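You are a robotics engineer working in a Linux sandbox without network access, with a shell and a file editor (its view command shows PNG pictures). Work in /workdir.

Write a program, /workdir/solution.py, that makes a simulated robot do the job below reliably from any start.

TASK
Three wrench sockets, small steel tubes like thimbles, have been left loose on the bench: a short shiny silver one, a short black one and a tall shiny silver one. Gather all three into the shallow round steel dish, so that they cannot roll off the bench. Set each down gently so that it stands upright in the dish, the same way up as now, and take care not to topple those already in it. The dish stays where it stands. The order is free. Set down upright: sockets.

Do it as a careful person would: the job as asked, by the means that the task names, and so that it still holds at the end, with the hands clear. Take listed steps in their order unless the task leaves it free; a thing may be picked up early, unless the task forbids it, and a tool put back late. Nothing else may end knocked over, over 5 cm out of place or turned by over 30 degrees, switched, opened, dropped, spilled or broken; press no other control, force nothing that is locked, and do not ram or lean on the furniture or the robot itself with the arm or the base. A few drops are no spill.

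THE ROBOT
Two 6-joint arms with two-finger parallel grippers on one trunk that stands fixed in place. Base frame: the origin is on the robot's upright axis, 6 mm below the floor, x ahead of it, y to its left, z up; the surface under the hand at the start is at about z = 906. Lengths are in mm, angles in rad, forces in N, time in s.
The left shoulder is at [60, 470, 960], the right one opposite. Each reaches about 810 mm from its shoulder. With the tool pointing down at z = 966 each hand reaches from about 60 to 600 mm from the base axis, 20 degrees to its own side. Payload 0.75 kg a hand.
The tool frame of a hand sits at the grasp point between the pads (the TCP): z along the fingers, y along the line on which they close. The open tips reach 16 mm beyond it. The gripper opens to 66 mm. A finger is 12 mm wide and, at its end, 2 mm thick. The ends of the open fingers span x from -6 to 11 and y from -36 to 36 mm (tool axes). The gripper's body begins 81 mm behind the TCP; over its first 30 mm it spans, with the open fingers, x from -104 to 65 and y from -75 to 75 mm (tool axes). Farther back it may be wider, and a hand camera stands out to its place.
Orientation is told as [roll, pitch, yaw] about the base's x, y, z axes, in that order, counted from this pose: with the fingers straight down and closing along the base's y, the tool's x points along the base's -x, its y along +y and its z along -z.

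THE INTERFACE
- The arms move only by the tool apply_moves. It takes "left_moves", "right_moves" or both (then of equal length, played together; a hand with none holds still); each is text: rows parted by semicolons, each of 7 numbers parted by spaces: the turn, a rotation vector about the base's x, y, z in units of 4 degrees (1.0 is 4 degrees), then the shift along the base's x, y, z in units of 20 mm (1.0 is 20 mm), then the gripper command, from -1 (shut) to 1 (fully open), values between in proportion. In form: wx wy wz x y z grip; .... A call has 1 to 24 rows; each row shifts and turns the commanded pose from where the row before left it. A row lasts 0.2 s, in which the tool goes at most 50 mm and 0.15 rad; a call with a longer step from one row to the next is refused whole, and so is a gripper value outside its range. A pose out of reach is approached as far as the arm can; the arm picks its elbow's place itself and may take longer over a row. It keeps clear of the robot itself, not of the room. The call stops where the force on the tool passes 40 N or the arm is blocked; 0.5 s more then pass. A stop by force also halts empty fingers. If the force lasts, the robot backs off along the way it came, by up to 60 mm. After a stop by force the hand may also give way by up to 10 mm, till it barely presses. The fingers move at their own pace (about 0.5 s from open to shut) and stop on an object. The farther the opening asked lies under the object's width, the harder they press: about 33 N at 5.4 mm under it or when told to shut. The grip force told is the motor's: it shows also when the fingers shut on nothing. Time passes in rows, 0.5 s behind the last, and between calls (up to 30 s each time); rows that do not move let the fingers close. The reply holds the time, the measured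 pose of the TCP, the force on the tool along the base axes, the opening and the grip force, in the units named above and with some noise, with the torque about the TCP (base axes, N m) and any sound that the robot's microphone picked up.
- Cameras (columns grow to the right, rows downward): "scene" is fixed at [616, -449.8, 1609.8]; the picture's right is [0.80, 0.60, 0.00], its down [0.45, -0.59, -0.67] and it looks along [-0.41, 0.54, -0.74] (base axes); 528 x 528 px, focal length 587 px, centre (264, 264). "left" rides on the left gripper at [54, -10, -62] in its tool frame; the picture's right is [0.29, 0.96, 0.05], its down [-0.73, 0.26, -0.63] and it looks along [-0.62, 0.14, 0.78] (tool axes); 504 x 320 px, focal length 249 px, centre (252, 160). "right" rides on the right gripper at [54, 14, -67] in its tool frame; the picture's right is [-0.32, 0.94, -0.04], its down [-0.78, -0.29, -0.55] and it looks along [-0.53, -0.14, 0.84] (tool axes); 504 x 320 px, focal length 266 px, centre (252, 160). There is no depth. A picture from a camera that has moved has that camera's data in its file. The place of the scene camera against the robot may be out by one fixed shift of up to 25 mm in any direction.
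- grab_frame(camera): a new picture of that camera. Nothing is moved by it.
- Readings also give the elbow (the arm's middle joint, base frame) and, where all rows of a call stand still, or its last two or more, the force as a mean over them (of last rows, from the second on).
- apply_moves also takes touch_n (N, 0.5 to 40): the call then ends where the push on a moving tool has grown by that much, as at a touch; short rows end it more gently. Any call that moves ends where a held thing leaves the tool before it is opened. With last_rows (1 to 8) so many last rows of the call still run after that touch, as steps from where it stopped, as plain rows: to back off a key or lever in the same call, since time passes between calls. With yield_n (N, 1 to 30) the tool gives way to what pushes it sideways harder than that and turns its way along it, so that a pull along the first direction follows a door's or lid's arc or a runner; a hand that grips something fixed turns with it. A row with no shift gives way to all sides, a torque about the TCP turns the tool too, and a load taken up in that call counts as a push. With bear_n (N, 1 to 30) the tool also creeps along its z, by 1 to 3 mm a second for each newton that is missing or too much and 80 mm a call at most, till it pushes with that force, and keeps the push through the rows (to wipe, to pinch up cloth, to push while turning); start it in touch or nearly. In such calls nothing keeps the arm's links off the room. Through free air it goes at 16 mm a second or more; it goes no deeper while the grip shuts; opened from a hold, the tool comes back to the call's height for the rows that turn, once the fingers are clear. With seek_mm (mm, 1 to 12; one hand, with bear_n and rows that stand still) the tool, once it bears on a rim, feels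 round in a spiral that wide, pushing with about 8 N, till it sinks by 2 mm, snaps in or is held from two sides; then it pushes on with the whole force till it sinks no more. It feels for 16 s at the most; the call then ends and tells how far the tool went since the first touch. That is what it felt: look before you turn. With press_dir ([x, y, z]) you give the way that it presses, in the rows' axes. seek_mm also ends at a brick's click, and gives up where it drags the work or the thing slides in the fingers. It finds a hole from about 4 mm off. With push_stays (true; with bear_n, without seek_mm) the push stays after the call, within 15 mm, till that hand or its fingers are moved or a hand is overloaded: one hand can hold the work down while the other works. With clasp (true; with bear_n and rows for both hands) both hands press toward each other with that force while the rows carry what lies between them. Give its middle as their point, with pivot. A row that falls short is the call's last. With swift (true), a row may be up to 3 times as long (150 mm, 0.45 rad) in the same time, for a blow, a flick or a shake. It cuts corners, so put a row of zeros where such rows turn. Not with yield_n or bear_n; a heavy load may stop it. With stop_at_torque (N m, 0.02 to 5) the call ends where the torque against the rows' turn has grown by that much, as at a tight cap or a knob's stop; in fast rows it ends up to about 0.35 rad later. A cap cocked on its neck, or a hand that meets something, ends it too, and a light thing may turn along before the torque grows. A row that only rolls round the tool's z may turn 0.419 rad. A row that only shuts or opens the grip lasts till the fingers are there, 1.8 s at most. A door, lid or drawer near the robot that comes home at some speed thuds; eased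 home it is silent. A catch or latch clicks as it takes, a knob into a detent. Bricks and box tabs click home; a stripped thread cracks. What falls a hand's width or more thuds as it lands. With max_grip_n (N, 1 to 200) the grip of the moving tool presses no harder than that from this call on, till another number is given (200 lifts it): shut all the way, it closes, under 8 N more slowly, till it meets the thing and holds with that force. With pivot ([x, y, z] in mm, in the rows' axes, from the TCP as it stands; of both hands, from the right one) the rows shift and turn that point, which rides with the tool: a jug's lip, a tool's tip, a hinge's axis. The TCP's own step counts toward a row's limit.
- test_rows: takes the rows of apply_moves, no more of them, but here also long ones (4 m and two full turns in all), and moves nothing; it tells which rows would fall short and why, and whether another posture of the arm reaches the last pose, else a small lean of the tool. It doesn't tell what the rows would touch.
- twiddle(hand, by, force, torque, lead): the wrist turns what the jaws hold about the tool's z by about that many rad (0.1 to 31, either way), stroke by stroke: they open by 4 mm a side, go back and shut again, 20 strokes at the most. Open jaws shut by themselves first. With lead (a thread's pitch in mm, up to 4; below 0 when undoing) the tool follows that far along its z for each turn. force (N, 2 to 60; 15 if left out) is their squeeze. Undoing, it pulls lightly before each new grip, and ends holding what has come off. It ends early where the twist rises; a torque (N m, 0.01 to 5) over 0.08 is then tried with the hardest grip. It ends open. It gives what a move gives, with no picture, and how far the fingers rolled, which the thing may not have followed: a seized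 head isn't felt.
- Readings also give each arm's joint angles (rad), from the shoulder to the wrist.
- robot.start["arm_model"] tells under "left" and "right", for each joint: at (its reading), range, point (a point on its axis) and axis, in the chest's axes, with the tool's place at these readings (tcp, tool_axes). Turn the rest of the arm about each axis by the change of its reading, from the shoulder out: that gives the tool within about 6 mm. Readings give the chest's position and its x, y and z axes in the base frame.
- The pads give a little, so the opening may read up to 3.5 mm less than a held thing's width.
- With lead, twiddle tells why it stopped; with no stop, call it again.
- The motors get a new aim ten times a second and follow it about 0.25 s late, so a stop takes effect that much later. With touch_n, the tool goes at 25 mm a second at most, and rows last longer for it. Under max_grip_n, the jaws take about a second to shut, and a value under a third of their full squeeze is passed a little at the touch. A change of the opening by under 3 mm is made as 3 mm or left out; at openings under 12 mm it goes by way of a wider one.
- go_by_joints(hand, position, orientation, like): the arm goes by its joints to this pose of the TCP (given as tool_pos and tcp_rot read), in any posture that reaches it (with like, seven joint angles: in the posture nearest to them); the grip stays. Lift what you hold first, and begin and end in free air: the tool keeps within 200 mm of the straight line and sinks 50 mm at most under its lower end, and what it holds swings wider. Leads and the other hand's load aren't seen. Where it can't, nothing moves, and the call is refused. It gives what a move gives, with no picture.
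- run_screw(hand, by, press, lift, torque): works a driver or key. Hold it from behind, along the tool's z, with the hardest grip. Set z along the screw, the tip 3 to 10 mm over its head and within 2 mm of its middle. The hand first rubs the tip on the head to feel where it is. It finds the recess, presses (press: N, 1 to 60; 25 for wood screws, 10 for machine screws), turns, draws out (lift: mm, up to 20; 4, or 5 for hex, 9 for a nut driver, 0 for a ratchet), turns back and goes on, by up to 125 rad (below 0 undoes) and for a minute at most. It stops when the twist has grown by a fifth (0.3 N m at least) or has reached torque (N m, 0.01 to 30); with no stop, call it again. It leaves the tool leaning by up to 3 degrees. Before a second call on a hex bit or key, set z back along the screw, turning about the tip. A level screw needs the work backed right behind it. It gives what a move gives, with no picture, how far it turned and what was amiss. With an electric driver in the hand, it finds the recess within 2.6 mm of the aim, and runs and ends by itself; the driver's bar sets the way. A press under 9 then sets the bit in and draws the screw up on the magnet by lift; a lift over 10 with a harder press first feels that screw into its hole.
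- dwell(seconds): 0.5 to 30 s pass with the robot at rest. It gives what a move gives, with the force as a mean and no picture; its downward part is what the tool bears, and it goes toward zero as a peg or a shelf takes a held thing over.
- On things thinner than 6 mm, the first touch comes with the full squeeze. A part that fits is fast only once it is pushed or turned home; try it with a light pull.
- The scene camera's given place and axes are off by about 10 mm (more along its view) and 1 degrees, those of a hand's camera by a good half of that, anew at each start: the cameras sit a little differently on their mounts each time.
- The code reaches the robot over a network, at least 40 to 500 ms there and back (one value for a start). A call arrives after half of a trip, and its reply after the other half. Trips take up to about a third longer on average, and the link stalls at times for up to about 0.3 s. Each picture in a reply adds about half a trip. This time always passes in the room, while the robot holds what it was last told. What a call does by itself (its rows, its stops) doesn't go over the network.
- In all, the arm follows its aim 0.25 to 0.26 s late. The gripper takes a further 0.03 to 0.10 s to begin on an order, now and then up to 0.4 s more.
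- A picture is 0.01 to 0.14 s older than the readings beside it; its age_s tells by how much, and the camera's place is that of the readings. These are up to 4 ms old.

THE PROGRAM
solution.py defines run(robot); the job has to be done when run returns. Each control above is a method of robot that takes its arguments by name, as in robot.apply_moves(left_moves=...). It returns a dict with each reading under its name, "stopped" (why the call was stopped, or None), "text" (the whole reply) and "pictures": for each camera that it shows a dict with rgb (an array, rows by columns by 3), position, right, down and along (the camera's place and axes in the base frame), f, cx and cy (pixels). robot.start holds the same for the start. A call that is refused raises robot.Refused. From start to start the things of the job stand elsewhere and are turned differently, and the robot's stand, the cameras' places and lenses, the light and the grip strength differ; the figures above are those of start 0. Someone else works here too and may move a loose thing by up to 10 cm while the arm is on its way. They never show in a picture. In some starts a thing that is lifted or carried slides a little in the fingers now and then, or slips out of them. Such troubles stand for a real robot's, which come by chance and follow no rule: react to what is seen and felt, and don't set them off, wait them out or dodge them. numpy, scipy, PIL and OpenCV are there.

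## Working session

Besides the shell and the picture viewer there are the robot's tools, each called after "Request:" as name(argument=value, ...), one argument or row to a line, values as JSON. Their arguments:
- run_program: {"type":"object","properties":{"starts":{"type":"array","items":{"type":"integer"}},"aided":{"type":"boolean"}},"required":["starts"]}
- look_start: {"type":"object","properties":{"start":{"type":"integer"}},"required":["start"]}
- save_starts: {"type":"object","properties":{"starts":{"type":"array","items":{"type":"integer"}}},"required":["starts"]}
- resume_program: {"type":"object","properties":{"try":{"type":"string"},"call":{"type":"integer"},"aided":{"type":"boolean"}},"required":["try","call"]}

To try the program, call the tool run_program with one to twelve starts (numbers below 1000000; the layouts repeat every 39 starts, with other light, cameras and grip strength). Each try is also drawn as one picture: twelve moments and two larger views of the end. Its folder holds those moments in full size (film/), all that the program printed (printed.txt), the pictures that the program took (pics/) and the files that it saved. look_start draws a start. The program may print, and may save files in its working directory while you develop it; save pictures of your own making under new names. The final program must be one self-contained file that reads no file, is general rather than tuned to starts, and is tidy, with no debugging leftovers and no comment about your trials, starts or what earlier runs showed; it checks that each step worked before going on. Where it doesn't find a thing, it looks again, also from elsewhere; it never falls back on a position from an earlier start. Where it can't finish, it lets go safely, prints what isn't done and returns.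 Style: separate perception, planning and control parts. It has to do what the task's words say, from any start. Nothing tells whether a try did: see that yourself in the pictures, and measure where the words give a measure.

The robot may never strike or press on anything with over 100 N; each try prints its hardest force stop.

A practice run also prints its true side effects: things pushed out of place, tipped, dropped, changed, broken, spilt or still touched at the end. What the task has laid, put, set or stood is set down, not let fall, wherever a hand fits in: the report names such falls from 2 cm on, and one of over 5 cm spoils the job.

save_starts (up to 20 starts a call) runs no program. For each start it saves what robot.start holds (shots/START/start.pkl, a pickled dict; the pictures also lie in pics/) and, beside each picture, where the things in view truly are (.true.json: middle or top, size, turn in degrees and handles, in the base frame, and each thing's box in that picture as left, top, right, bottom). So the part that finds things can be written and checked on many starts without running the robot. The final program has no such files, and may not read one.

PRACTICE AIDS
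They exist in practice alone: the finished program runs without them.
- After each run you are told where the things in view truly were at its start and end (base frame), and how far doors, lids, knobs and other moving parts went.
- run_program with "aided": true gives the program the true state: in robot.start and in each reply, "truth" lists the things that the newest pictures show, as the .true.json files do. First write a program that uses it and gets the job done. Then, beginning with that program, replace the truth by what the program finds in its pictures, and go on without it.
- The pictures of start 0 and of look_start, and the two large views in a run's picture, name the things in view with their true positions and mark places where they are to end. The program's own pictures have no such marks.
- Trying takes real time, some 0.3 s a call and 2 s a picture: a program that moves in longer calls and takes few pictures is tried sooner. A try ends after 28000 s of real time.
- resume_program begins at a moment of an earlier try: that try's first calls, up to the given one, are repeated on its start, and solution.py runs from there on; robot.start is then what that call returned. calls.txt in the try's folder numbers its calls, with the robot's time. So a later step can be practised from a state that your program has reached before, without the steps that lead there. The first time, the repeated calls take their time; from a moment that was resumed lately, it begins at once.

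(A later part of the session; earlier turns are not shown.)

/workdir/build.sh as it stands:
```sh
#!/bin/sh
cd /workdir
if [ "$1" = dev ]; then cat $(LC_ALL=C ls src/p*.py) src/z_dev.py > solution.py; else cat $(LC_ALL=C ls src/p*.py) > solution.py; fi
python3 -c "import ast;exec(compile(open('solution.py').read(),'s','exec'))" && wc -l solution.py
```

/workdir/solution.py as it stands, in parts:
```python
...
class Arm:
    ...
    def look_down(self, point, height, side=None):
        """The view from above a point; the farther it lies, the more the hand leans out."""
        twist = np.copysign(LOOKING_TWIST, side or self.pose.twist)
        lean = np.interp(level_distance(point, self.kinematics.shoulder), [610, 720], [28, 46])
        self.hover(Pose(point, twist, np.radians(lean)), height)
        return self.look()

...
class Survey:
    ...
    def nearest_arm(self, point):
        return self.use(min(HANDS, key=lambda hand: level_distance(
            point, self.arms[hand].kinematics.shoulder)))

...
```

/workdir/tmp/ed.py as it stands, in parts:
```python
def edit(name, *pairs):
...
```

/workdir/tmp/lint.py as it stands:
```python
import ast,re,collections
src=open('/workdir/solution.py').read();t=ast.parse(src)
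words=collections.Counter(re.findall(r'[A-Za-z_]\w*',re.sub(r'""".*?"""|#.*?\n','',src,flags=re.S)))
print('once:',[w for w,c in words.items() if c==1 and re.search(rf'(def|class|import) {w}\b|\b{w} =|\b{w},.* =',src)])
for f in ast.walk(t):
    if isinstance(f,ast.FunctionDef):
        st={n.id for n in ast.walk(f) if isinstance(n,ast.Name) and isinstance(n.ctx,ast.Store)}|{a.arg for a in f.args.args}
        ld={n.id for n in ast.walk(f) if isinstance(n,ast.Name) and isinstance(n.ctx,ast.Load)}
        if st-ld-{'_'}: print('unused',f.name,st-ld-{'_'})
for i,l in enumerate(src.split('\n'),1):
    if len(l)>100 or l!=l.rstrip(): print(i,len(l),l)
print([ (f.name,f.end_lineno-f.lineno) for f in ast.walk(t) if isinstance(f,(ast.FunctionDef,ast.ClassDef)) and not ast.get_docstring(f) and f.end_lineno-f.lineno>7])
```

View /workdir/tmp/v.png

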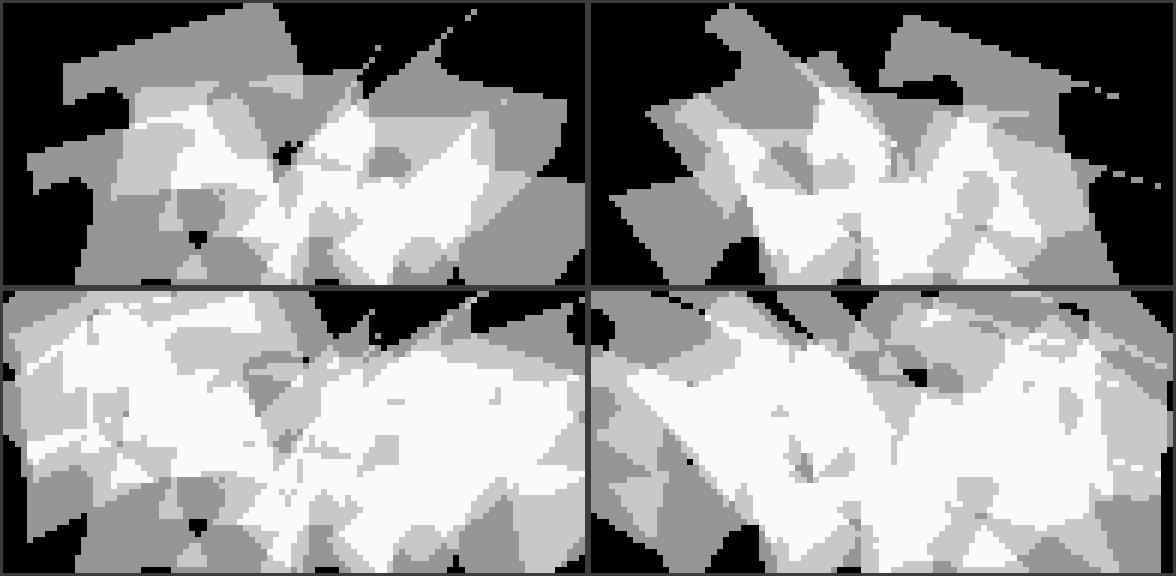

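```bash
cd /workdir/tmp; python3 - <<'E'
from ed import edit
edit('p6_job',("""        for side in (1, -1):
            for x, y in ((400, 280), (560, 220), (520, 70), (350, 70)):
                point = np.array([x, side * y, 0.0])
                yield self.nearest_arm(point).look_down(point, 210)
""","""        for point in search_places():
            yield self.nearest_arm(point).look_down(point, 210)
"""))
edit('p4_plan',("""def crowding(clearance""",'''def search_places():
    """Places to look down on that cover the bench: its near part on both sides, then the rest."""
    near = ((400, 280), (560, 220), (520, 70), (350, 70))
    far = ((630, 110), (660, 260), (660, 410), (480, 410))
    return [np.array([x, side * y, 0.0])
            for places, side in itertools.product((near, far), (1, -1)) for x, y in places]


def crowding(clearance'''))
E
cd ..; ./build.sh dev; cat tmp/exp_blind.py >> solution.py; tail -50 solution.py; sed -n 215,520p src/p4_plan.py
```

```text
1967 solution.py
class _Recorder:
    def __init__(self, robot):
        self._robot, self.Refused = robot, robot.Refused
        self.log = [("start", "", {}, robot.start)]
        self.start = {k: v for k, v in robot.start.items() if k != "truth"}

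    def __getattr__(self, name):
        def call(**kw):
            f, names = _sys._getframe(1), []
            while f and f.f_code.co_name != "work":
                names.append(f.f_code.co_name)
                f = f.f_back
            try:
                reply = getattr(self._robot, name)(**kw)
            except self.Refused as e:
                self.log.append((name, ">".join(names[::-1]), kw, {"refused": str(e)}))
                raise
            self.log.append((name, ">".join(names[::-1]), kw, reply))
            return {k: v for k, v in reply.items() if k != "truth"}
        return call


def run(robot):
    recorder = _Recorder(robot)
    try:
        _job_run(recorder)
    finally:
        _pickle.dump(recorder.log, open("log.pkl", "wb"))


import builtins as _builtins
def print(*a): _builtins.print(" ".join(map(str, a))[:120])
_perform = Job.perform
def _loud(self, t):
    f = lambda p: "(%d %d %d)" % tuple(np.round(np.degrees([p.twist, p.lean, p.roll])))
    if t.pad is not PAD_MIDDLE:
        print(len(getattr(self.survey.robot, "log", [])), t.socket.kind.name[:5], t.hand[0], t.socket.middle[:2].round(), f(t.pick), f(t.place), "UP" if t.result.upright else "lay" if t.opening else "nudge")
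    _perform(self, t)
Job.perform = _loud


def parking_place(arm, eye):
    return arm.shoulder * [1, 0.95, 0] + [235, 0, 210]
_scene = Survey.scene_view
def _blind(self):
    view = _scene(self)
    if view.position[0] > 100:
        view.tone[:] = 4.0
    return view
Survey.scene_view = _blind
def spot_costs(spots, socket, bench, others):
    """For leaving a socket a while: prefers room, the way to the dish and the bench's middle."""
    things = [bench.dish, bench.clutter, *others]
    room = np.min([thing.distance(spots + 30 * UP) for thing in things], axis=0)
    way = level_distance(spots, socket.middle) + level_distance(spots, bench.dish.base)
    return (crowding(room - socket.kind.radius, 30) / 4 + way / 200
            + np.maximum(400 - spots[:, 0], 0) / 30
            + TOO_COSTLY * (bench.dish.covers(spots) | (room < socket.kind.radius + 6)))


class Grips:
    """The costs of an array of tool poses from which a socket is to be lifted so high."""

    def __init__(self, arm, poses, unease, opening, lift, dish):
        tools = arm.orientation(poses)
        lifted = replace(poses, position=poses.position + lift * UP)
        stretch = np.maximum(np.linalg.norm(arm.wrist(lifted), axis=-1) - arm.easy_span, 0)
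        self.poses, self.dish, self.known = poses, dish, {}
        self.usable = arm.reaches(poses) & arm.reaches(lifted) & (unease < TOO_COSTLY)
        points, self.radii = gripper_points(opening)
        tcps = np.broadcast_to(poses.position, tools.shape[:-1])[self.usable]
        self.points = tcps[:, None] + points @ np.swapaxes(tools[self.usable], 1, 2)
        body_heights = np.where(self.radii > 0, self.points[..., 2], np.inf)
        inside = dish.covers(tcps + tools[self.usable] @ FINGERTIP)
        self.own_cost = (TOO_COSTLY * ~self.usable + unease + arm.doubt(poses) + (stretch / 10) ** 2
                         + crowding(self.least(body_heights), 20)
                         + crowding(self.least(dish.clearance(self.points, inside[:, None]))))

    def least(self, distances):
        gaps = np.full(self.usable.shape, np.inf)
        gaps[self.usable] = (distances - self.radii).min(axis=-1)
        return gaps

    def clearance(self, thing):
        return self.least(thing.distance(self.points))

    def cost(self, sockets, index=slice(None)):
        """The costs with these other sockets about."""
        total = self.own_cost[index]
        for socket in sockets:
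            key = (socket.kind, *socket.top)
                wanted = 12 if self.dish.covers(socket.middle) else 18
                self.known[key] = crowding(self.clearance(socket), wanted)
            total = total + self.known[key][index]
        return total


def leaning_grips(arm, points, pad, opening, lift, dish):
    """Grips that lean away from the shoulder, indexed by point, lean, side and twist."""
    poses = arm.tcp_pose(Pose(points[:, None, None, None], TWISTS, LEANS[:, None, None]), pad)
    unease = (((np.degrees(poses.lean) - 26) / 10) ** 2
              + ((np.degrees(abs(poses.twist)) - 155) / 50) ** 2
              + TOO_COSTLY * (poses.lean > arm.steepest_lean))
    return Grips(arm, poses, unease, opening, lift, dish)


class Gathering:
    """Chooses the order of the upright sockets, their places in the dish, hands and grips.

    A socket that no hand can bring all the way is first stood where both hands reach.
    Cost arrays are indexed by place, lean, side of the twist and twist.
    """

    def __init__(self, arms, bench):
        self.arms, self.bench, self.dish, self.sockets = arms, bench, bench.dish, bench.sockets
        spots = grid((340, -160, 541, 161), 0.0, 20.0)
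        self.spots = spots[np.all([level_distance(spots, arm.shoulder) < 690
                                   for arm in arms.values()], axis=0)]
        self.slots = self.dish.floor + SLOT_SHARE * self.dish.radius * spokes(SLOT_COUNT)
        self.grips = functools.cache(self.make_grips)
        self.relay = functools.cache(self.plan_relay)

    def make_grips(self, hand, kind, where):
        socket = self.sockets[kind]
        bases, opening, lift = {"pick": (socket.base[None], pick_opening(socket, self.dish), 25),
                                "spots": (self.spots, pick_opening(socket, self.dish), 50),
                                "slots": (self.slots, release_opening(kind), 48)}[where]
        points = Socket.standing(kind, bases).grip_point
        return leaning_grips(self.arms[hand], points, PAD_MIDDLE, opening, lift, self.dish)

    def transfer(self, hand, kind, pick, place, base):
        """Cost and transfer of the cheapest grip that serves both a pick and a set-down."""
        total = pick.min(axis=-1) + place.min(axis=-1)
        lean, side = np.unravel_index(total.argmin(), total.shape)
        ends = self.sockets[kind], Socket.standing(kind, base)
        poses = [Pose(socket.grip_point, TWISTS[side, costs[lean, side].argmin()], LEANS[lean])
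                 for socket, costs in zip(ends, (pick, place))]
        opening = pick_opening(self.sockets[kind], self.dish)
        return total[lean, side], Transfer(hand, opening, PAD_MIDDLE, *ends, *poses)

    def plan_relay(self, kind, taker, bystanders):
        """Costs of handing a socket over, by spot and the taker's grip, and the giver's costs."""
        giver = other_hand(taker)
        others = [self.sockets[other] for other in bystanders]
        pick = self.grips(giver, kind, "pick").cost(others, 0)
        give = self.grips(giver, kind, "spots").cost(others)
        take = self.grips(taker, kind, "spots").cost(others)
        giving = ((pick.min(axis=-1) + give.min(axis=-1)).min(axis=(1, 2)) + TRANSFER_COST
                  + spot_costs(self.spots, self.sockets[kind], self.bench, others))
        return giving[:, None, None] + take.min(axis=-1), pick, give

    def delivery(self, kind, slot, bystanders, in_dish):
        """Cost and first transfer of the cheapest way to get a socket to a slot."""
        others = [self.sockets[other] for other in bystanders] + in_dish
        options = []
        for hand in HANDS:
            pick = self.grips(hand, kind, "pick").cost(others, 0)
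            place = self.grips(hand, kind, "slots").cost(others, slot)
            options.append(self.transfer(hand, kind, pick, place, self.slots[slot]))
            if place.min() < min(options[-1][0] - TRANSFER_COST, TOO_COSTLY):
                costs, pick, give = self.relay(kind, hand, bystanders)
                costs = (costs + place.min(axis=-1)).min(axis=(1, 2))
                spot = costs.argmin()
                first = self.transfer(other_hand(hand), kind, pick, give[spot], self.spots[spot])
                options.append((costs[spot], first[1]))
        cost, transfer = min(options, key=lambda option: option[0])
        gaps = [other.distance(self.slots[slot] + 20 * UP) - kind.radius for other in in_dish]
        return cost + sum(2 * crowding(gap, 17) for gap in gaps), transfer

    @staticmethod
    def arrangements(count):
        """Sets of slots for this many sockets, each about a third of a turn from the next."""
        third = SLOT_COUNT // 3
        steps = [third] if count != 2 else [third - 1, third, third + 1]
        return {tuple((first + way * step * n) % SLOT_COUNT for n in range(count))
                for first in range(SLOT_COUNT) for way in (1, -1) for step in steps}

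    def next_transfer(self, kinds):
        """The transfer with which the best way to bring in these kinds begins, else None."""
        best = (np.inf, None)
        staying = [socket for kind, socket in self.sockets.items() if kind not in kinds]
        for order in itertools.permutations(kinds):
            for slots in self.arrangements(len(order)):
                in_dish, steps = list(staying), []
                for n, (kind, slot) in enumerate(zip(order, slots)):
                    steps.append(self.delivery(kind, slot, frozenset(order[n + 1:]), in_dish))
                    in_dish.append(Socket.standing(kind, self.slots[slot]))
                cost = sum(step[0] for step in steps)
                if cost < best[0] and steps[0][0] < TOO_COSTLY:
                    best = (cost, steps[0][1])
        return best[1]


class Righting:
    """Chooses how to get a socket from any pose to stand upright on a free spot of the bench.

    The hand turns it by a quarter at most, leaning one way to pick and the other way to set
    down. Where that won't do, the socket is first laid where it can be taken from its mouth's
    side. Cost arrays are indexed by the fingers' angle to the socket's axis and the spin about it.
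    """
    TURNS = Rotation.from_euler("yz", np.mgrid[-140:141:10, 0:360:10].reshape(2, -1).T, True)

    def __init__(self, arms, bench, socket):
        self.arms, self.bench, self.socket = arms, bench, socket
        self.others = bench.others(socket.kind)
        kind, spots = socket.kind, grid((360, -260, 541, 261), 0.0, 20.0)
        room = np.min([thing.distance(spots + 30 * UP)
                       for thing in [bench.dish, bench.clutter, *self.others]], axis=0)
        costs = spot_costs(spots, socket, bench, self.others) + crowding(room, 80) / 15
        chosen = peaks(spots, -costs, 55, 8)
        self.stands = [(costs[n], Socket.standing(kind, spots[n])) for n in chosen]
        self.beds = [(costs[n], Socket.centred(kind, spots[n] + kind.radius * UP, axis))
                     for n in chosen for axis in spokes(12)]

    def grips(self, hand, socket, picking, skew=0):
        """Poses and costs of all grips on a socket. It may be set down a little aslant."""
        arm, dish = self.arms[hand], self.bench.dish
        axis = unit(socket.axis * [1, 1, 0]) if socket.lying else socket.axis
        turns = Rotation.from_euler("z", skew, degrees=True) * turn_to(axis) * self.TURNS
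        tools = turns.as_matrix().reshape(-1, 36, 3, 3) @ TOOL_DOWN
        point = socket.middle if skew else socket.grip_point
        poses = arm.pose(np.broadcast_to(point, tools.shape[:3]), tools)
        lean, roll = np.degrees(poses.lean), np.degrees(poses.roll)
        barred = (abs(lean) > 51) | (abs(roll) > 25) | (tools[..., 2, 2] > -0.6)
        unease = (roll / 6) ** 2 + (lean / 30) ** 2
        if picking:
            barred |= (lean < -1) | (poses.lean > arm.steepest_lean)
            unease += (np.minimum(lean - 25, 0) / 10) ** 2
        poses.lean = np.clip(poses.lean, -arm.steepest_lean, arm.steepest_lean)
        opening = pick_opening(socket, dish) if picking else release_opening(socket.kind)
        grips = Grips(arm, arm.tcp_pose(poses, PAD_END), unease + TOO_COSTLY * barred, opening,
                      45 if dish.covers(point) else 30, dish)
        tips = grips.least(grips.points[..., 2]) - self.bench.ground(point)
        return poses, (grips.cost(self.others) + np.minimum(tips - 3, 0) ** 2 / 2
                       + crowding(grips.clearance(self.bench.clutter), 16))

    def skews(self):
        """How far off square (degrees) the fingers may take the socket if they only shift it."""
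        if not self.socket.lying:
            return ()
        stubby = self.socket.kind.height < 2.3 * self.socket.kind.radius
        return (15, -15, 90, 75, 105) if stubby else (15, -15)

    def transfers(self, hand, goals):
        """Cost and transfer of the cheapest ways to each goal, with the cost of going on."""
        ways = {skew: self.grips(hand, self.socket, True, skew) for skew in (0, *self.skews())}
        opening = pick_opening(self.socket, self.bench.dish)
        for onward, goal in goals:
            places, place = self.grips(hand, goal, False)
            for skew in ways if goal.lying else [0]:
                picks, pick = ways[skew]
                swing = abs(picks.twist[:, :, None] - places.twist[:, None])
                total = pick[:, :, None] + place[:, None] + swing + 10 * (swing > 3.4)
                angle, a, b = np.unravel_index(total.argmin(), total.shape)
                yield total.min() + onward + 2 * TRANSFER_COST * bool(skew), Transfer(
                    hand, opening, PAD_END, self.socket, goal, picks[angle, a], places[angle, b])

    def standing_costs(self, hand):
        """What it costs this hand to stand the socket up from each of the beds."""
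        place = np.min([cost + self.grips(hand, stand, False)[1].min(axis=1)
                        for cost, stand in self.stands], axis=0)
        return [(self.grips(hand, bed, True)[1].min(axis=1) + place).min() for _, bed in self.beds]

    def next_transfer(self):
        """Cost of the cheapest way, and the transfer that it begins with."""
        onward = np.min([self.standing_costs(hand) for hand in HANDS], axis=0) + TRANSFER_COST
        goals = self.stands + [(cost + more, bed) for (cost, bed), more in zip(self.beds, onward)
                               if more < onward.min() + TRANSFER_COST]
        return min((option for hand in HANDS for option in self.transfers(hand, goals)),
                   key=lambda option: option[0])


def finger_room(socket, dish):
    """How much room the dish's wall leaves beside a lying socket."""
    flank = socket.kind.radius * unit(np.cross(socket.axis, UP))
    return min(dish.distance(socket.grip_point + side * flank + rise * UP)
               for side in (-1, 1) for rise in (-8, 4, 16))


def plan_nudge(arms, bench, socket):
    """Cost and transfer of the best push that takes a lying socket off the dish's wall."""
    kind, dish, others = socket.kind, bench.dish, bench.others(socket.kind)
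    along = unit(socket.axis * [1, 1, 0])
    core = socket.middle + np.linspace(-1, 1, 3)[:, None] * (kind.height / 2 - 12) * socket.axis
    ways = [(sign * way, half) for sign in (-1, 1)
            for way, half in ((along, kind.height / 2), (np.cross(along, UP), kind.radius - 2))]
    options = []
    for (way, half), back, length, hand in itertools.product(ways, (5, 9), (15, 25, 40, 55), HANDS):
        result = replace(socket, top=socket.top + length * way)
        tips = socket.middle + 7 * UP - np.outer([half + back, half + 3 - length], way)
        grips = leaning_grips(arms[hand], tips, FINGERTIP, 0, 25, dish)
        costs = (grips.cost(others).mean(axis=0) + crowding(grips.clearance(socket)[0], 6)
                 + crowding(grips.clearance(bench.clutter)[0]) + TOO_COSTLY * ~grips.usable.all(0))
        swept = core + np.linspace(0.3, 1, 5)[:, None, None] * length * way
        gap = min(thing.distance(swept).min() for thing in [dish, bench.clutter, *others])
        cost = (NUDGE_COST + costs.min() + length / 15 + crowding(gap - kind.radius + 4, 8)
                + 2 * crowding(finger_room(result, dish), 20))
        lean, side, twist = np.unravel_index(costs.argmin(), costs.shape)
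        poses = [Pose(tip, TWISTS[side, twist], LEANS[lean]) for tip in tips]
        options.append((cost, Transfer(hand, 0, FINGERTIP, socket, result, *poses)))
    return min(options, key=lambda option: option[0])


def in_the_way(arm, transfer, bench):
    """The other sockets that hand or load would touch where a transfer begins and ends."""
    kind = transfer.socket.kind
    others = bench.others(kind)
    gaps = [other.distance(transfer.result.hull()).min() - 2 for other in others]
    for pose, opening in ((transfer.pick, transfer.opening),
                          (transfer.place, min(transfer.opening, release_opening(kind)))):
        points, radii = gripper_points(opening)
        points = pose.position + (points - transfer.pad) @ arm.orientation(pose).T
        gaps = np.minimum(gaps, [(other.distance(points) - radii).min() for other in others])
    return [other for other, gap in zip(others, gaps) if gap < 1]


def next_transfer(arms, bench):
    """Stand up what has toppled, else gather; first clear away a socket that is in the way."""
    def to_free_spot(sockets):
        options = [Righting(arms, bench, socket).next_transfer() for socket in sockets]
        options += [plan_nudge(arms, bench, socket) for socket in sockets
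                    if socket.lying and finger_room(socket, bench.dish) < 16]
        return min([(TOO_COSTLY, None), *options], key=lambda option: option[0])[1]

    transfer = to_free_spot(bench.astray())
    if transfer is None and bench.loose():
        transfer = Gathering(arms, bench).next_transfer([s.kind for s in bench.loose()])
    blocking = in_the_way(arms[transfer.hand], transfer, bench) if transfer else []
    return to_free_spot([socket for socket in blocking if socket.upright]) or transfer


def plan(arms, bench):
    """The next transfer, with the arms reaching no farther than they have to; else None."""
    for reach in REACHES:
        for arm in arms.values():
            arm.stretch_limit, arm.steepest_lean = reach
        if transfer := next_transfer(arms, bench):
            return transfer
    return None


def carry_height(arm, start, goal, load, opening, things):
    """The lowest TCP height at which hand and load (tool frame) pass over all things."""
    points, radii = gripper_points(opening)
    points, radii = np.concatenate([points, load]), np.concatenate([radii, np.zeros(len(load))])
    way = arm.way(start, goal, np.linspace(0, 1, 40))
    swept = (way.position * [1, 1, 0])[:, None] + points @ np.swapaxes(arm.orientation(way), 1, 2)
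    height = 25 - swept[..., 2].min()
    while min((thing.distance(swept + height * UP) - radii).min() for thing in things) < 15:
        height += 3
    return height
```

Request:
run_program(
  starts=[64],
  aided=true,
)

```text
start 64: the program ran to its end; ended at 341 s after 252 calls; force stops 0; side effects: none; picture: runs/035_start64/film.png
truly, at the start (base frame, mm): 21 mm socket middle [546.0, 43.0, 920.0], turned -115.0 degrees; parts dish middle [583.0, -240.0, 918.0], turned -161.0 degrees; 22 mm impact socket middle [655.0, -325.0, 920.0], turned -8.0 degrees; 24 mm deep socket middle [476.0, -69.0, 935.0], turned -113.0 degrees; shop sponge middle [362.0, 759.0, 921.0]
truly, at the end (base frame, mm): 21 mm socket middle [563.0, -260.0, 924.0], turned -145.0 degrees; parts dish middle [583.0, -239.0, 918.0], turned -161.0 degrees; 22 mm impact socket middle [615.0, -251.0, 924.0], turned 10.0 degrees; 24 mm deep socket middle [578.0, -210.0, 939.0], turned -128.0 degrees; shop sponge middle [362.0, 759.0, 921.0]
truly, parts that move: blast button slides from 0 (shut) to 4 (open) mm: -0 at the start, -0 to -0 on the way, -0 at the end; spark button slides from 0 (shut) to 4 (open) mm: -0 at the start, -0 to -0 on the way, -0 at the end; plug shield turns from 0 (shut) to 100 (open) degrees: 0 at the start, 0 to 0 on the way, 0 at the end; bulb test button slides from 0 (shut) to 4 (open) mm: -0 at the start, -0 to -0 on the way, -0 at the end; bearing packer quill slides from 0 (shut) to 75 (open) mm: -0 at the start, -0 to -0 on the way, -0 at the end
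```

```bash
cd /workdir; ./build.sh; cp -r src src_v8; cd tmp; python3 lint.py; cd ..; grep -n -i -E "truth|pickle|open\(|_blind|_Recorder|start [0-9]|trial" solution.py; md5sum solution.py
```

```text
1922 solution.py
once: ['numpy', '__getitem__']
[('__init__', 10), ('__init__', 13), ('__init__', 10), ('__init__', 13)]
703:    trials = np.array(list(itertools.product(*[(0, -1, 1)] * 4, (0, -1, 1) if propped else (0,))))
705:        middles = middle + step * trials[:, :3] @ ways
706:        headings = heading + step * trials[:, 3] * 2 / kind.height
707:        slopes = np.minimum(slope + step * trials[:, 4] * 0.03, 1.1)
fbd31ab6aeb6d2331ec7823bb9e4e392  solution.py
```

Request:
run_program(
  starts=[215,216,217,218,219,220,221,222,223,64],
)

```text
start 215: the program ran to its end; ended at 157 s after 144 calls; force stops 0; side effects: none; picture: runs/036_start215/film.png
truly, at the start (base frame, mm): 21 mm socket middle [356.0, 343.0, 926.0], turned 33.0 degrees; parts dish middle [510.0, 162.0, 923.0], turned -162.0 degrees; 22 mm impact socket middle [473.0, -30.0, 926.0], turned -94.0 degrees; 24 mm deep socket middle [338.0, 134.0, 940.0], turned -143.0 degrees; rubber mallet middle [612.0, -532.0, 936.0], turned -128.0 degrees
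truly, at the end (base frame, mm): 21 mm socket middle [483.0, 158.0, 929.0], turned 28.0 degrees; parts dish middle [510.0, 162.0, 923.0], turned -162.0 degrees; 22 mm impact socket middle [527.0, 135.0, 929.0], turned -89.0 degrees; 24 mm deep socket middle [524.0, 187.0, 944.0], turned -122.0 degrees
truly, parts that move: bulb test button slides from 0 (shut) to 4 (open) mm: -0 at the start, -0 to -0 on the way, -0 at the end; spark button slides from 0 (shut) to 4 (open) mm: -0 at the start, -0 to -0 on the way, -0 at the end; blast button slides from 0 (shut) to 4 (open) mm: -0 at the start, -0 to -0 on the way, -0 at the end

start 216: the program ran to its end; ended at 205 s after 186 calls; force stops 0; side effects: none; picture: runs/036_start216/film.png
truly, at the start (base frame, mm): 21 mm socket middle [487.0, 226.0, 917.0], turned -82.0 degrees; parts dish middle [508.0, -49.0, 915.0], turned -104.0 degrees; 22 mm impact socket middle [486.0, -191.0, 917.0], turned -83.0 degrees; 24 mm deep socket middle [349.0, 29.0, 932.0], turned -14.0 degrees
truly, at the end (base frame, mm): 21 mm socket middle [483.0, -66.0, 921.0], turned -105.0 degrees; parts dish middle [508.0, -49.0, 915.0], turned -103.0 degrees; 22 mm impact socket middle [525.0, -20.0, 921.0], turned -82.0 degrees; 24 mm deep socket middle [533.0, -70.0, 936.0], turned -44.0 degrees

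start 217: the program ran to its end; ended at 239 s after 195 calls; force stops 0; side effects: none; picture: runs/036_start217/film.png
truly, at the start (base frame, mm): 21 mm socket middle [512.0, 238.0, 916.0], turned -35.0 degrees; parts dish middle [547.0, 79.0, 914.0], turned -158.0 degrees; 22 mm impact socket middle [614.0, -141.0, 916.0], turned -102.0 degrees; 24 mm deep socket middle [416.0, 58.0, 930.0], turned 160.0 degrees; shop sponge middle [436.0, 996.0, 916.0]; 68 mm wheel bearing middle [664.0, 801.0, 909.0], turned -70.0 degrees
truly, at the end (base frame, mm): 21 mm socket middle [558.0, 46.0, 919.0], turned -48.0 degrees; parts dish middle [547.0, 79.0, 914.0], turned -158.0 degrees; 22 mm impact socket middle [520.0, 81.0, 920.0], turned -77.0 degrees; 24 mm deep socket middle [568.0, 97.0, 934.0], turned -176.0 degrees
truly, parts that move: bulb test button slides from 0 (shut) to 4 (open) mm: -0 at the start, -0 to -0 on the way, -0 at the end; vent button slides from 0 (shut) to 4 (open) mm: -0 at the start, -0 to -0 on the way, -0 at the end; cap tester pump turns from 0 (shut) to 32 (open) degrees: -0 at the start, -0 to -0 on the way, -0 at the end; spark button slides from 0 (shut) to 4 (open) mm: -0 at the start, -0 to -0 on the way, -0 at the end

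start 218: the program ran to its end; ended at 195 s after 140 calls; force stops 0; side effects: none; picture: runs/036_start218/film.png
truly, at the start (base frame, mm): 21 mm socket middle [467.0, 214.0, 925.0], turned 155.0 degrees; parts dish middle [504.0, -6.0, 923.0], turned -68.0 degrees; 22 mm impact socket middle [453.0, -210.0, 925.0], turned 43.0 degrees; 24 mm deep socket middle [311.0, 35.0, 940.0], turned 105.0 degrees; shop sponge middle [359.0, 868.0, 926.0]; 68 mm wheel bearing middle [604.0, 594.0, 918.0], turned -36.0 degrees; tool battery middle [656.0, -156.0, 940.0], turned -91.0 degrees
truly, at the end (base frame, mm): 21 mm socket middle [479.0, 10.0, 929.0], turned 129.0 degrees; parts dish middle [504.0, -6.0, 923.0], turned -68.0 degrees; 22 mm impact socket middle [532.0, 10.0, 929.0], turned 64.0 degrees; 24 mm deep socket middle [507.0, -32.0, 944.0], turned 95.0 degrees; 68 mm wheel bearing middle [604.0, 594.0, 918.0], turned -36.0 degrees
truly, parts that move: spark button slides from 0 (shut) to 4 (open) mm: -0 at the start, -0 to -0 on the way, -0 at the end

start 219: the program ran to its end; ended at 235 s after 190 calls; force stops 0; side effects: none; picture: runs/036_start219/film.png
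truly, at the start (base frame, mm): 21 mm socket middle [382.0, 172.0, 921.0], turned -11.0 degrees; parts dish middle [450.0, 15.0, 919.0], turned 64.0 degrees; 22 mm impact socket middle [443.0, -227.0, 921.0], turned -12.0 degrees; 24 mm deep socket middle [288.0, -20.0, 936.0], turned -85.0 degrees; tool battery middle [627.0, -73.0, 936.0], turned -33.0 degrees; tool battery middle [624.0, -237.0, 936.0], turned -135.0 degrees
truly, at the end (base frame, mm): 21 mm socket middle [479.0, 2.0, 925.0], turned -25.0 degrees; parts dish middle [450.0, 15.0, 919.0], turned 64.0 degrees; 22 mm impact socket middle [431.0, -4.0, 925.0], turned 14.0 degrees; 24 mm deep socket middle [451.0, 42.0, 940.0], turned -66.0 degrees; tool battery middle [624.0, -237.0, 936.0], turned -135.0 degrees
truly, parts that move: vent button slides from 0 (shut) to 4 (open) mm: -0 at the start, -0 to -0 on the way, -0 at the end; bulb test button slides from 0 (shut) to 4 (open) mm: -0 at the start, -0 to -0 on the way, -0 at the end
Looking again: the black socket has slid to the fingertips.

start 220: the program ran to its end; ended at 242 s after 193 calls; force stops 0; side effects: none; picture: runs/036_start220/film.png
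truly, at the start (base frame, mm): 21 mm socket middle [546.0, 43.0, 920.0], turned -115.0 degrees; parts dish middle [583.0, -240.0, 918.0], turned -161.0 degrees; 22 mm impact socket middle [655.0, -325.0, 920.0], turned -8.0 degrees; 24 mm deep socket middle [476.0, -69.0, 935.0], turned -113.0 degrees
truly, at the end (base frame, mm): 21 mm socket middle [562.0, -259.0, 924.0], turned -162.0 degrees; parts dish middle [583.0, -239.0, 918.0], turned -161.0 degrees; 22 mm impact socket middle [616.0, -250.0, 924.0], turned 10.0 degrees; 24 mm deep socket middle [577.0, -211.0, 939.0], turned -125.0 degrees
truly, parts that move: vent button slides from 0 (shut) to 4 (open) mm: -0 at the start, -0 to -0 on the way, -0 at the end

start 221: the program ran to its end; ended at 177 s after 154 calls; force stops 0; side effects: none; picture: runs/036_start221/film.png
truly, at the start (base frame, mm): 21 mm socket middle [424.0, 156.0, 917.0], turned -96.0 degrees; parts dish middle [597.0, 140.0, 915.0], turned -100.0 degrees; 22 mm impact socket middle [493.0, -44.0, 917.0], turned -119.0 degrees; 24 mm deep socket middle [367.0, 9.0, 932.0], turned 104.0 degrees
truly, at the end (base frame, mm): 21 mm socket middle [567.0, 139.0, 921.0], turned -77.0 degrees; parts dish middle [597.0, 140.0, 915.0], turned -100.0 degrees; 22 mm impact socket middle [615.0, 112.0, 921.0], turned -102.0 degrees; 24 mm deep socket middle [614.0, 165.0, 935.0], turned 152.0 degrees; rubber mallet middle [558.0, -550.0, 926.0], turned -68.0 degrees
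truly, parts that move: bulb test button slides from 0 (shut) to 4 (open) mm: -0 at the start, -0 to -0 on the way, -0 at the end; vent button slides from 0 (shut) to 4 (open) mm: -0 at the start, -0 to -0 on the way, -0 at the end
Looking again: the tall silver socket is not where it was.

start 222: the program ran to its end; ended at 199 s after 144 calls; force stops 0; side effects: none; picture: runs/036_start222/film.png
truly, at the start (base frame, mm): 21 mm socket middle [395.0, 128.0, 913.0], turned -150.0 degrees; parts dish middle [467.0, 1.0, 911.0], turned 171.0 degrees; 22 mm impact socket middle [354.0, -223.0, 913.0], turned 8.0 degrees; 24 mm deep socket middle [331.0, -76.0, 928.0], turned -159.0 degrees; tool battery middle [620.0, -132.0, 928.0], turned -65.0 degrees; tool battery middle [640.0, -266.0, 928.0], turned -64.0 degrees
truly, at the end (base frame, mm): 21 mm socket middle [497.0, -15.0, 917.0], turned -159.0 degrees; parts dish middle [467.0, 1.0, 911.0], turned 171.0 degrees; 22 mm impact socket middle [441.0, -10.0, 917.0], turned 18.0 degrees; 24 mm deep socket middle [468.0, 31.0, 932.0], turned -142.0 degrees; tool battery middle [640.0, -266.0, 928.0], turned -64.0 degrees

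start 223: the program ran to its end; ended at 159 s after 137 calls; force stops 0; side effects: none; picture: runs/036_start223/film.png
truly, at the start (base frame, mm): 21 mm socket middle [422.0, 218.0, 923.0], turned 13.0 degrees; parts dish middle [501.0, -21.0, 922.0], turned 5.0 degrees; 22 mm impact socket middle [354.0, -110.0, 924.0], turned -123.0 degrees; 24 mm deep socket middle [321.0, 115.0, 938.0], turned 17.0 degrees; tool battery middle [629.0, -157.0, 938.0], turned -131.0 degrees
truly, at the end (base frame, mm): 21 mm socket middle [485.0, 2.0, 927.0], turned 8.0 degrees; parts dish middle [501.0, -21.0, 922.0], turned 5.0 degrees; 22 mm impact socket middle [486.0, -45.0, 927.0], turned -139.0 degrees; 24 mm deep socket middle [530.0, -19.0, 942.0], turned 6.0 degrees; tool battery middle [648.0, -302.0, 938.0], turned -62.0 degrees; rubber mallet middle [527.0, -667.0, 935.0], turned -91.0 degrees
truly, parts that move: bulb test button slides from 0 (shut) to 4 (open) mm: -0 at the start, -0 to -0 on the way, -0 at the end

start 64: the program ran to its end; ended at 242 s after 193 calls; force stops 0; side effects: none; picture: runs/036_start64/film.png
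truly, at the start (base frame, mm): 21 mm socket middle [546.0, 43.0, 920.0], turned -115.0 degrees; parts dish middle [583.0, -240.0, 918.0], turned -161.0 degrees; 22 mm impact socket middle [655.0, -325.0, 920.0], turned -8.0 degrees; 24 mm deep socket middle [476.0, -69.0, 935.0], turned -113.0 degrees; shop sponge middle [362.0, 759.0, 921.0]
truly, at the end (base frame, mm): 21 mm socket middle [563.0, -259.0, 924.0], turned -162.0 degrees; parts dish middle [583.0, -239.0, 918.0], turned -161.0 degrees; 22 mm impact socket middle [615.0, -251.0, 924.0], turned 9.0 degrees; 24 mm deep socket middle [576.0, -210.0, 939.0], turned -128.0 degrees; shop sponge middle [362.0, 759.0, 921.0]
truly, parts that move: vent button slides from 0 (shut) to 4 (open) mm: -0 at the start, -0 to -0 on the way, -0 at the end; cap tester pump turns from 0 (shut) to 32 (open) degrees: -0 at the start, -0 to -0 on the way, -0 at the end; bulb test button slides from 0 (shut) to 4 (open) mm: -0 at the start, -0 to -0 on the way, -0 at the end; spark button slides from 0 (shut) to 4 (open) mm: -0 at the start, -0 to -0 on the way, -0 at the end; blast button slides from 0 (shut) to 4 (open) mm: -0 at the start, -0 to -0 on the way, -0 at the end; plug shield turns from 0 (shut) to 100 (open) degrees: 0 at the start, 0 to 0 on the way, 0 at the end
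```

```bash
cd /workdir; cat src/p2b_toppled.py; awk 'length>100' solution.py | wc -l
```

```text
def silhouette(view, kind, middles, axes):
    """Pixels and outward normals of the outline that a socket has in each of these poses.

    The outline is an arc at either end and the two stepped flanks. Complex numbers hold
    places in the plane of the axis (real part) and the camera.
    """
    sight = view.position - middles
    side = unit(np.cross(axes, sight))
    frames = np.stack(np.broadcast_arrays(axes, np.cross(side, axes), side), axis=1)
    eyes = (frames[:, :2] @ sight[..., None])[..., 0] @ [1, 1j]
    corners = np.array([share * kind.height + way * radius for way in (1j, -1j) for share, radius
                        in ((0.5, kind.radius), (-0.04, kind.radius), (-0.5, kind.foot))])
    bearings = np.angle(1 - corners / eyes[:, None])
    ends = np.repeat(corners[np.stack([bearings.argmin(1), bearings.argmax(1)], 1)], 8, axis=1)
    arc = np.tile(np.linspace(-1.1, 1.1, 8), 2)
    caps = np.stack([ends.real, ends.imag * np.cos(arc), ends.imag * np.sin(arc)], axis=-1)
    flanks = np.array([(share * kind.height, 0, way * (kind.radius if share > 0 else kind.foot))
                       for share in (0.42, 0.29, 0.16, 0.03, -0.16, -0.25, -0.34, -0.43)
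                       for way in (1, -1)])
    tangents = np.array([(0, -np.sin(a), np.cos(a)) for a in arc] + [(1, 0, 0)] * 16)
    points = middles[:, None] + np.concatenate([caps @ frames, flanks @ frames], axis=1)
    pixels, normals = view.edges(points, tangents @ frames)
    normals *= np.sign(((pixels - view.project(middles)[:, None]) * normals).sum(2, keepdims=True))
    end_on = eyes.imag < 0.35 * abs(eyes.real)
    pixels[end_on, 16:], normals[end_on, 16:] = pixels[end_on, :16], normals[end_on, :16]
    return pixels, normals


def toppled_scores(view, kind, middles, axes, grain):
    """How much the picture looks like a socket in each pose, to within about grain mm.

    A black one is darker than all around it, except where its upturned foot catches the light.
    """
    pixels, normals = silhouette(view, kind, middles, axes)
    step = normals * np.maximum(grain / view.pixel_size(middles), 1.0)[:, None, None]
    deep, inner, outer, far = (view.at_pixels(pixels + n * step) for n in (-2.2, -1, 1.2, 3.2))
    centres = view.project(middles)[:, None]
    body = np.hstack([view.at_pixels(centres + share * (pixels - centres)) for share in (0.3, 0.8)])
    if kind.shiny:
        edge = np.maximum(abs(inner - outer), 0.5 * abs(deep - outer)) - abs(outer - far)
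        shade = np.clip(middle_tone(body, 0.08), middle_tone(far) - 0.9, middle_tone(far) - 0.3)
        finish = (middle_tone(body, 0.92) - shade) / 0.7
    elif np.all(axes[..., 2] < -0.99):
        foot = view.at(middles[:, None] + kind.height / 2 * UP + 0.6 * kind.foot * spokes(12))
        edge = abs(2 * outer - inner - deep) - abs(inner - deep) - 0.6 * abs(outer - far)
        finish = np.minimum((middle_tone(far) - middle_tone(foot)) / 0.2,
                            1.5 - (middle_tone(foot, 0.9) - middle_tone(foot, 0.1)) / 0.3)
    else:
        edge = outer - np.maximum(inner, deep) - 0.5 * abs(outer - far)
        finish = (middle_tone(far) - middle_tone(body, 0.8)) / 0.3
    return support(np.tanh(edge / 0.35), 1.0, 0.3) * support(finish, 1.0, 0.0).clip(0)


def credit(view, socket):
    """What to add to a match's score for the finer signs of a socket.

    It has an edge all round. A shiny flank also shows streaks of light from end to end and,
    near the foot, a matte groove across them.
    """
    kind = socket.kind
    pixels, normals = silhouette(view, kind, socket.middle[None], socket.axis)
    offsets = np.linspace(-2.5, 2.5, 5)[:, None, None] * max(1 / view.pixel_size(socket.middle), 1)
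    closed = support(np.ptp(view.at_pixels(pixels + offsets * normals), axis=0), 0.3, 0.5)
    if socket.upturned or not kind.shiny:
        return closed - 1
    side = unit(np.cross(socket.axis, view.position - socket.middle))
    angles = np.linspace(-1, 1, 11)[:, None]
    arc = kind.foot * (np.cos(angles) * np.cross(side, socket.axis) + np.sin(angles) * side)

    def flank(heights):
        return view.at(socket.base + heights[:, None, None] * socket.axis + arc)

    streaks = support(abs(np.diff(flank(np.linspace(0.1, 0.9, 9) * kind.height))).ravel(), 0.3)
    below, ring, above = (flank(0.228 * kind.height + np.linspace(-1.8, 1.8, 7) + offset)
                          for offset in (-2.2, 0, 2.2))
    groove = support(abs(2 * ring - below - above) - abs(below - above), 0.5, 0.1).max()
    return closed - 1 + min(streaks - 0.5, 0) + 0.4 * np.clip(groove - 0.1, 0, 0.4)


def direction(heading, slope):
    return np.stack(np.broadcast_arrays(np.cos(heading) * np.cos(slope),
                                        np.sin(heading) * np.cos(slope), np.sin(slope)), axis=-1)


def fit_toppled(view, socket, depth_spread):
    """The best match, with its score, close to this pose of a toppled socket."""
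    kind, middle, slope = socket.kind, socket.middle, socket.slope
    heading = np.arctan2(socket.axis[1], socket.axis[0])
    propped = not socket.lying and not socket.upturned
    ways = np.array([[1, 0, 0], [0, 1, 0], 3 * unit(middle - view.position)])
    trials = np.array(list(itertools.product(*[(0, -1, 1)] * 4, (0, -1, 1) if propped else (0,))))
    for step in (2, 2, 1.5, 1.5, 1, 1, 0.6, 0.6, 0.3, 0.3):
        middles = middle + step * trials[:, :3] @ ways
        headings = heading + step * trials[:, 3] * 2 / kind.height
        slopes = np.minimum(slope + step * trials[:, 4] * 0.03, 1.1)
        scores = (toppled_scores(view, kind, middles, direction(headings, slopes),
                                 max(0.7 * step, 0.55))
                  - 0.05 * ((middles[:, 2] - socket.middle[2]) / depth_spread) ** 2)
        best = scores.argmax()
        middle, heading, slope = middles[best], headings[best], slopes[best]
    seen = Socket.centred(kind, middle, direction(heading, slope))
    return replace(seen, score=scores[best] + credit(view, seen) - 0.06 * (not seen.lying))


def find_toppled(view, kind, area, ground=0.0, slopes=(LYING, UPTURNED), depth_spread=25.0):
    """Scored sockets of this kind in the area whose axis has one of the slopes, best first."""
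    found = []
    for slope in slopes:
        middles = grid(area, ground + kind.rest_height(slope), 3.0)
        tones = view.at(middles[:, None] + np.concatenate([r * spokes(7) for r in (4, 13, 28)]))
        middles = middles[((middle_tone(tones, 0.9) - middle_tone(tones, 0.1))[:, 0] > 0.4)
                          & np.isfinite(view.at(middles))]
        axes = direction(np.radians([0] if slope < -1.5 else np.arange(0, 360, 15)), slope)
        scores = np.array([toppled_scores(view, kind, middles, axis, 2.0) for axis in axes])
        for index in peaks(middles, scores.max(axis=0), 5, 5):
            for axis in np.roll(axes, -scores[:, index].argmax(), axis=0)[::6]:
                guess = Socket.centred(kind, middles[index], axis)
                found.append(fit_toppled(view, guess, depth_spread))
    return sorted((s for s in found if s.score > 0.3), key=lambda socket: -socket.score)


def track(view, socket, reach):
    """The socket as it is seen within reach of its place and turned as before, else None."""
    if socket.upright:
        depth, needed = (8, 0.6) if reach < 12 else (16, 0.7)
        seen = track_mouth(view, socket, reach, range(-depth, depth + 1, 4))
        fits = seen.score > needed and abs(seen.top[2] - socket.top[2]) < depth + 16
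        return seen if fits else None
    ground = socket.middle[2] - socket.kind.rest_height(socket.slope)
    found = find_toppled(view, socket.kind, around(socket.middle, reach), ground, [socket.slope],
                         0.4 * reach)
    found = [s for s in [*found, fit_toppled(view, socket, 0.4 * reach)]
             if s.axis @ socket.axis > 0.93 and s.score > 0.3]
    return max(found, key=lambda s: s.score, default=None)
0
```

View /workdir/runs/036_start219/film.png

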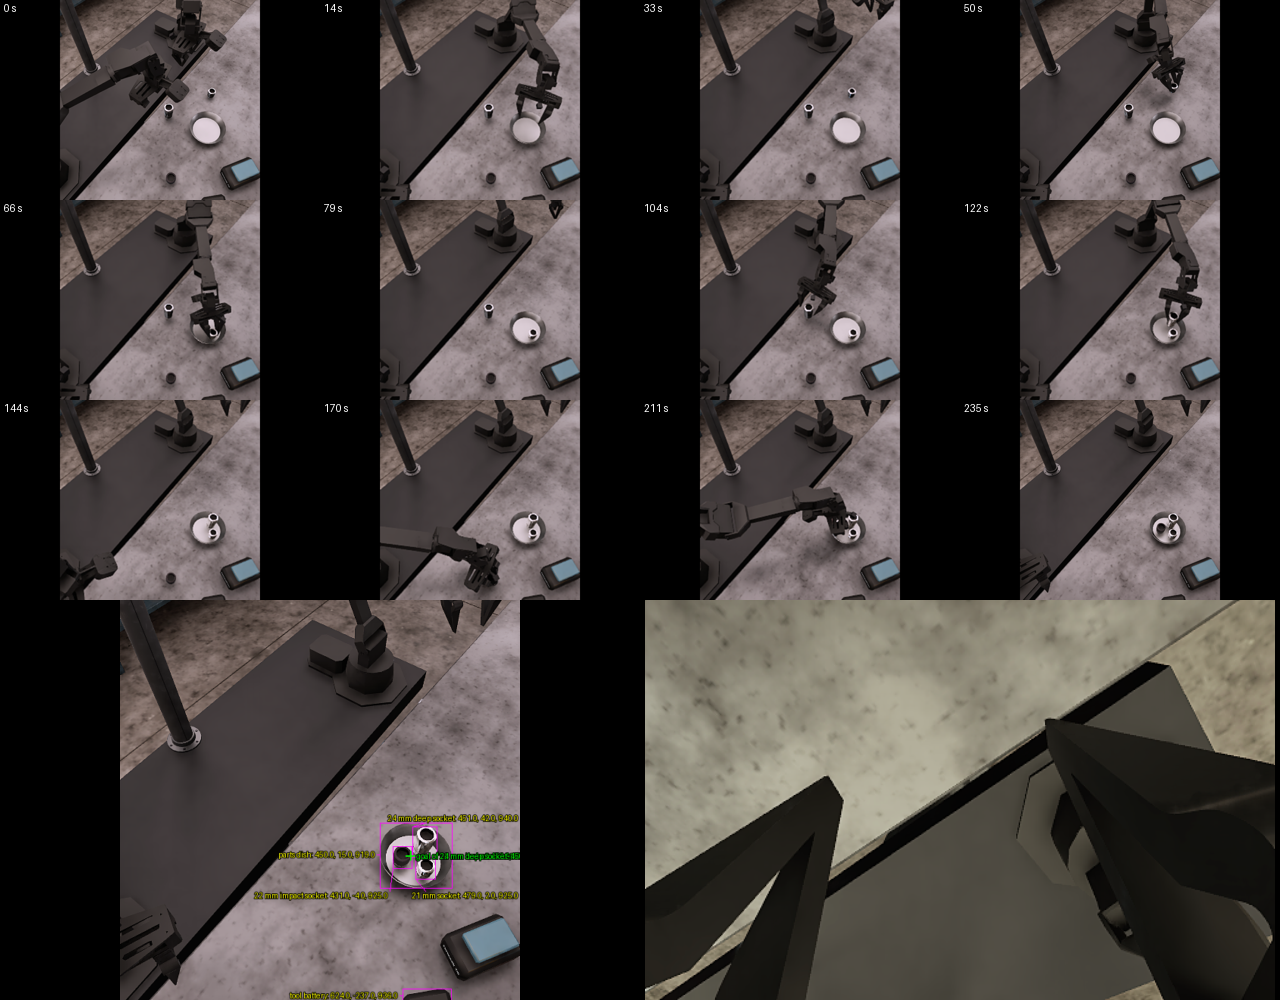

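```bash
cd /workdir; python3 - <<'E'
p='src/p2b_toppled.py';s=open(p).read().replace('trials','signs');open(p,'w').write(s)
E
./build.sh; rm -rf src_v8; cp -r src src_v8; cd tmp; python3 lint.py; cd ..; grep -n "signs" solution.py; awk 'length>100' solution.py | wc -l; md5sum solution.py
```

```text
1922 solution.py
once: ['numpy', '__getitem__']
[('__init__', 10), ('__init__', 13), ('__init__', 10), ('__init__', 13)]
667:    """What to add to a match's score for the finer signs of a socket.
703:    signs = np.array(list(itertools.product(*[(0, -1, 1)] * 4, (0, -1, 1) if propped else (0,))))
705:        middles = middle + step * signs[:, :3] @ ways
706:        headings = heading + step * signs[:, 3] * 2 / kind.height
707:        slopes = np.minimum(slope + step * signs[:, 4] * 0.03, 1.1)
0
8bec40eb962d3d68f6c22e6d938711b7  solution.py
```

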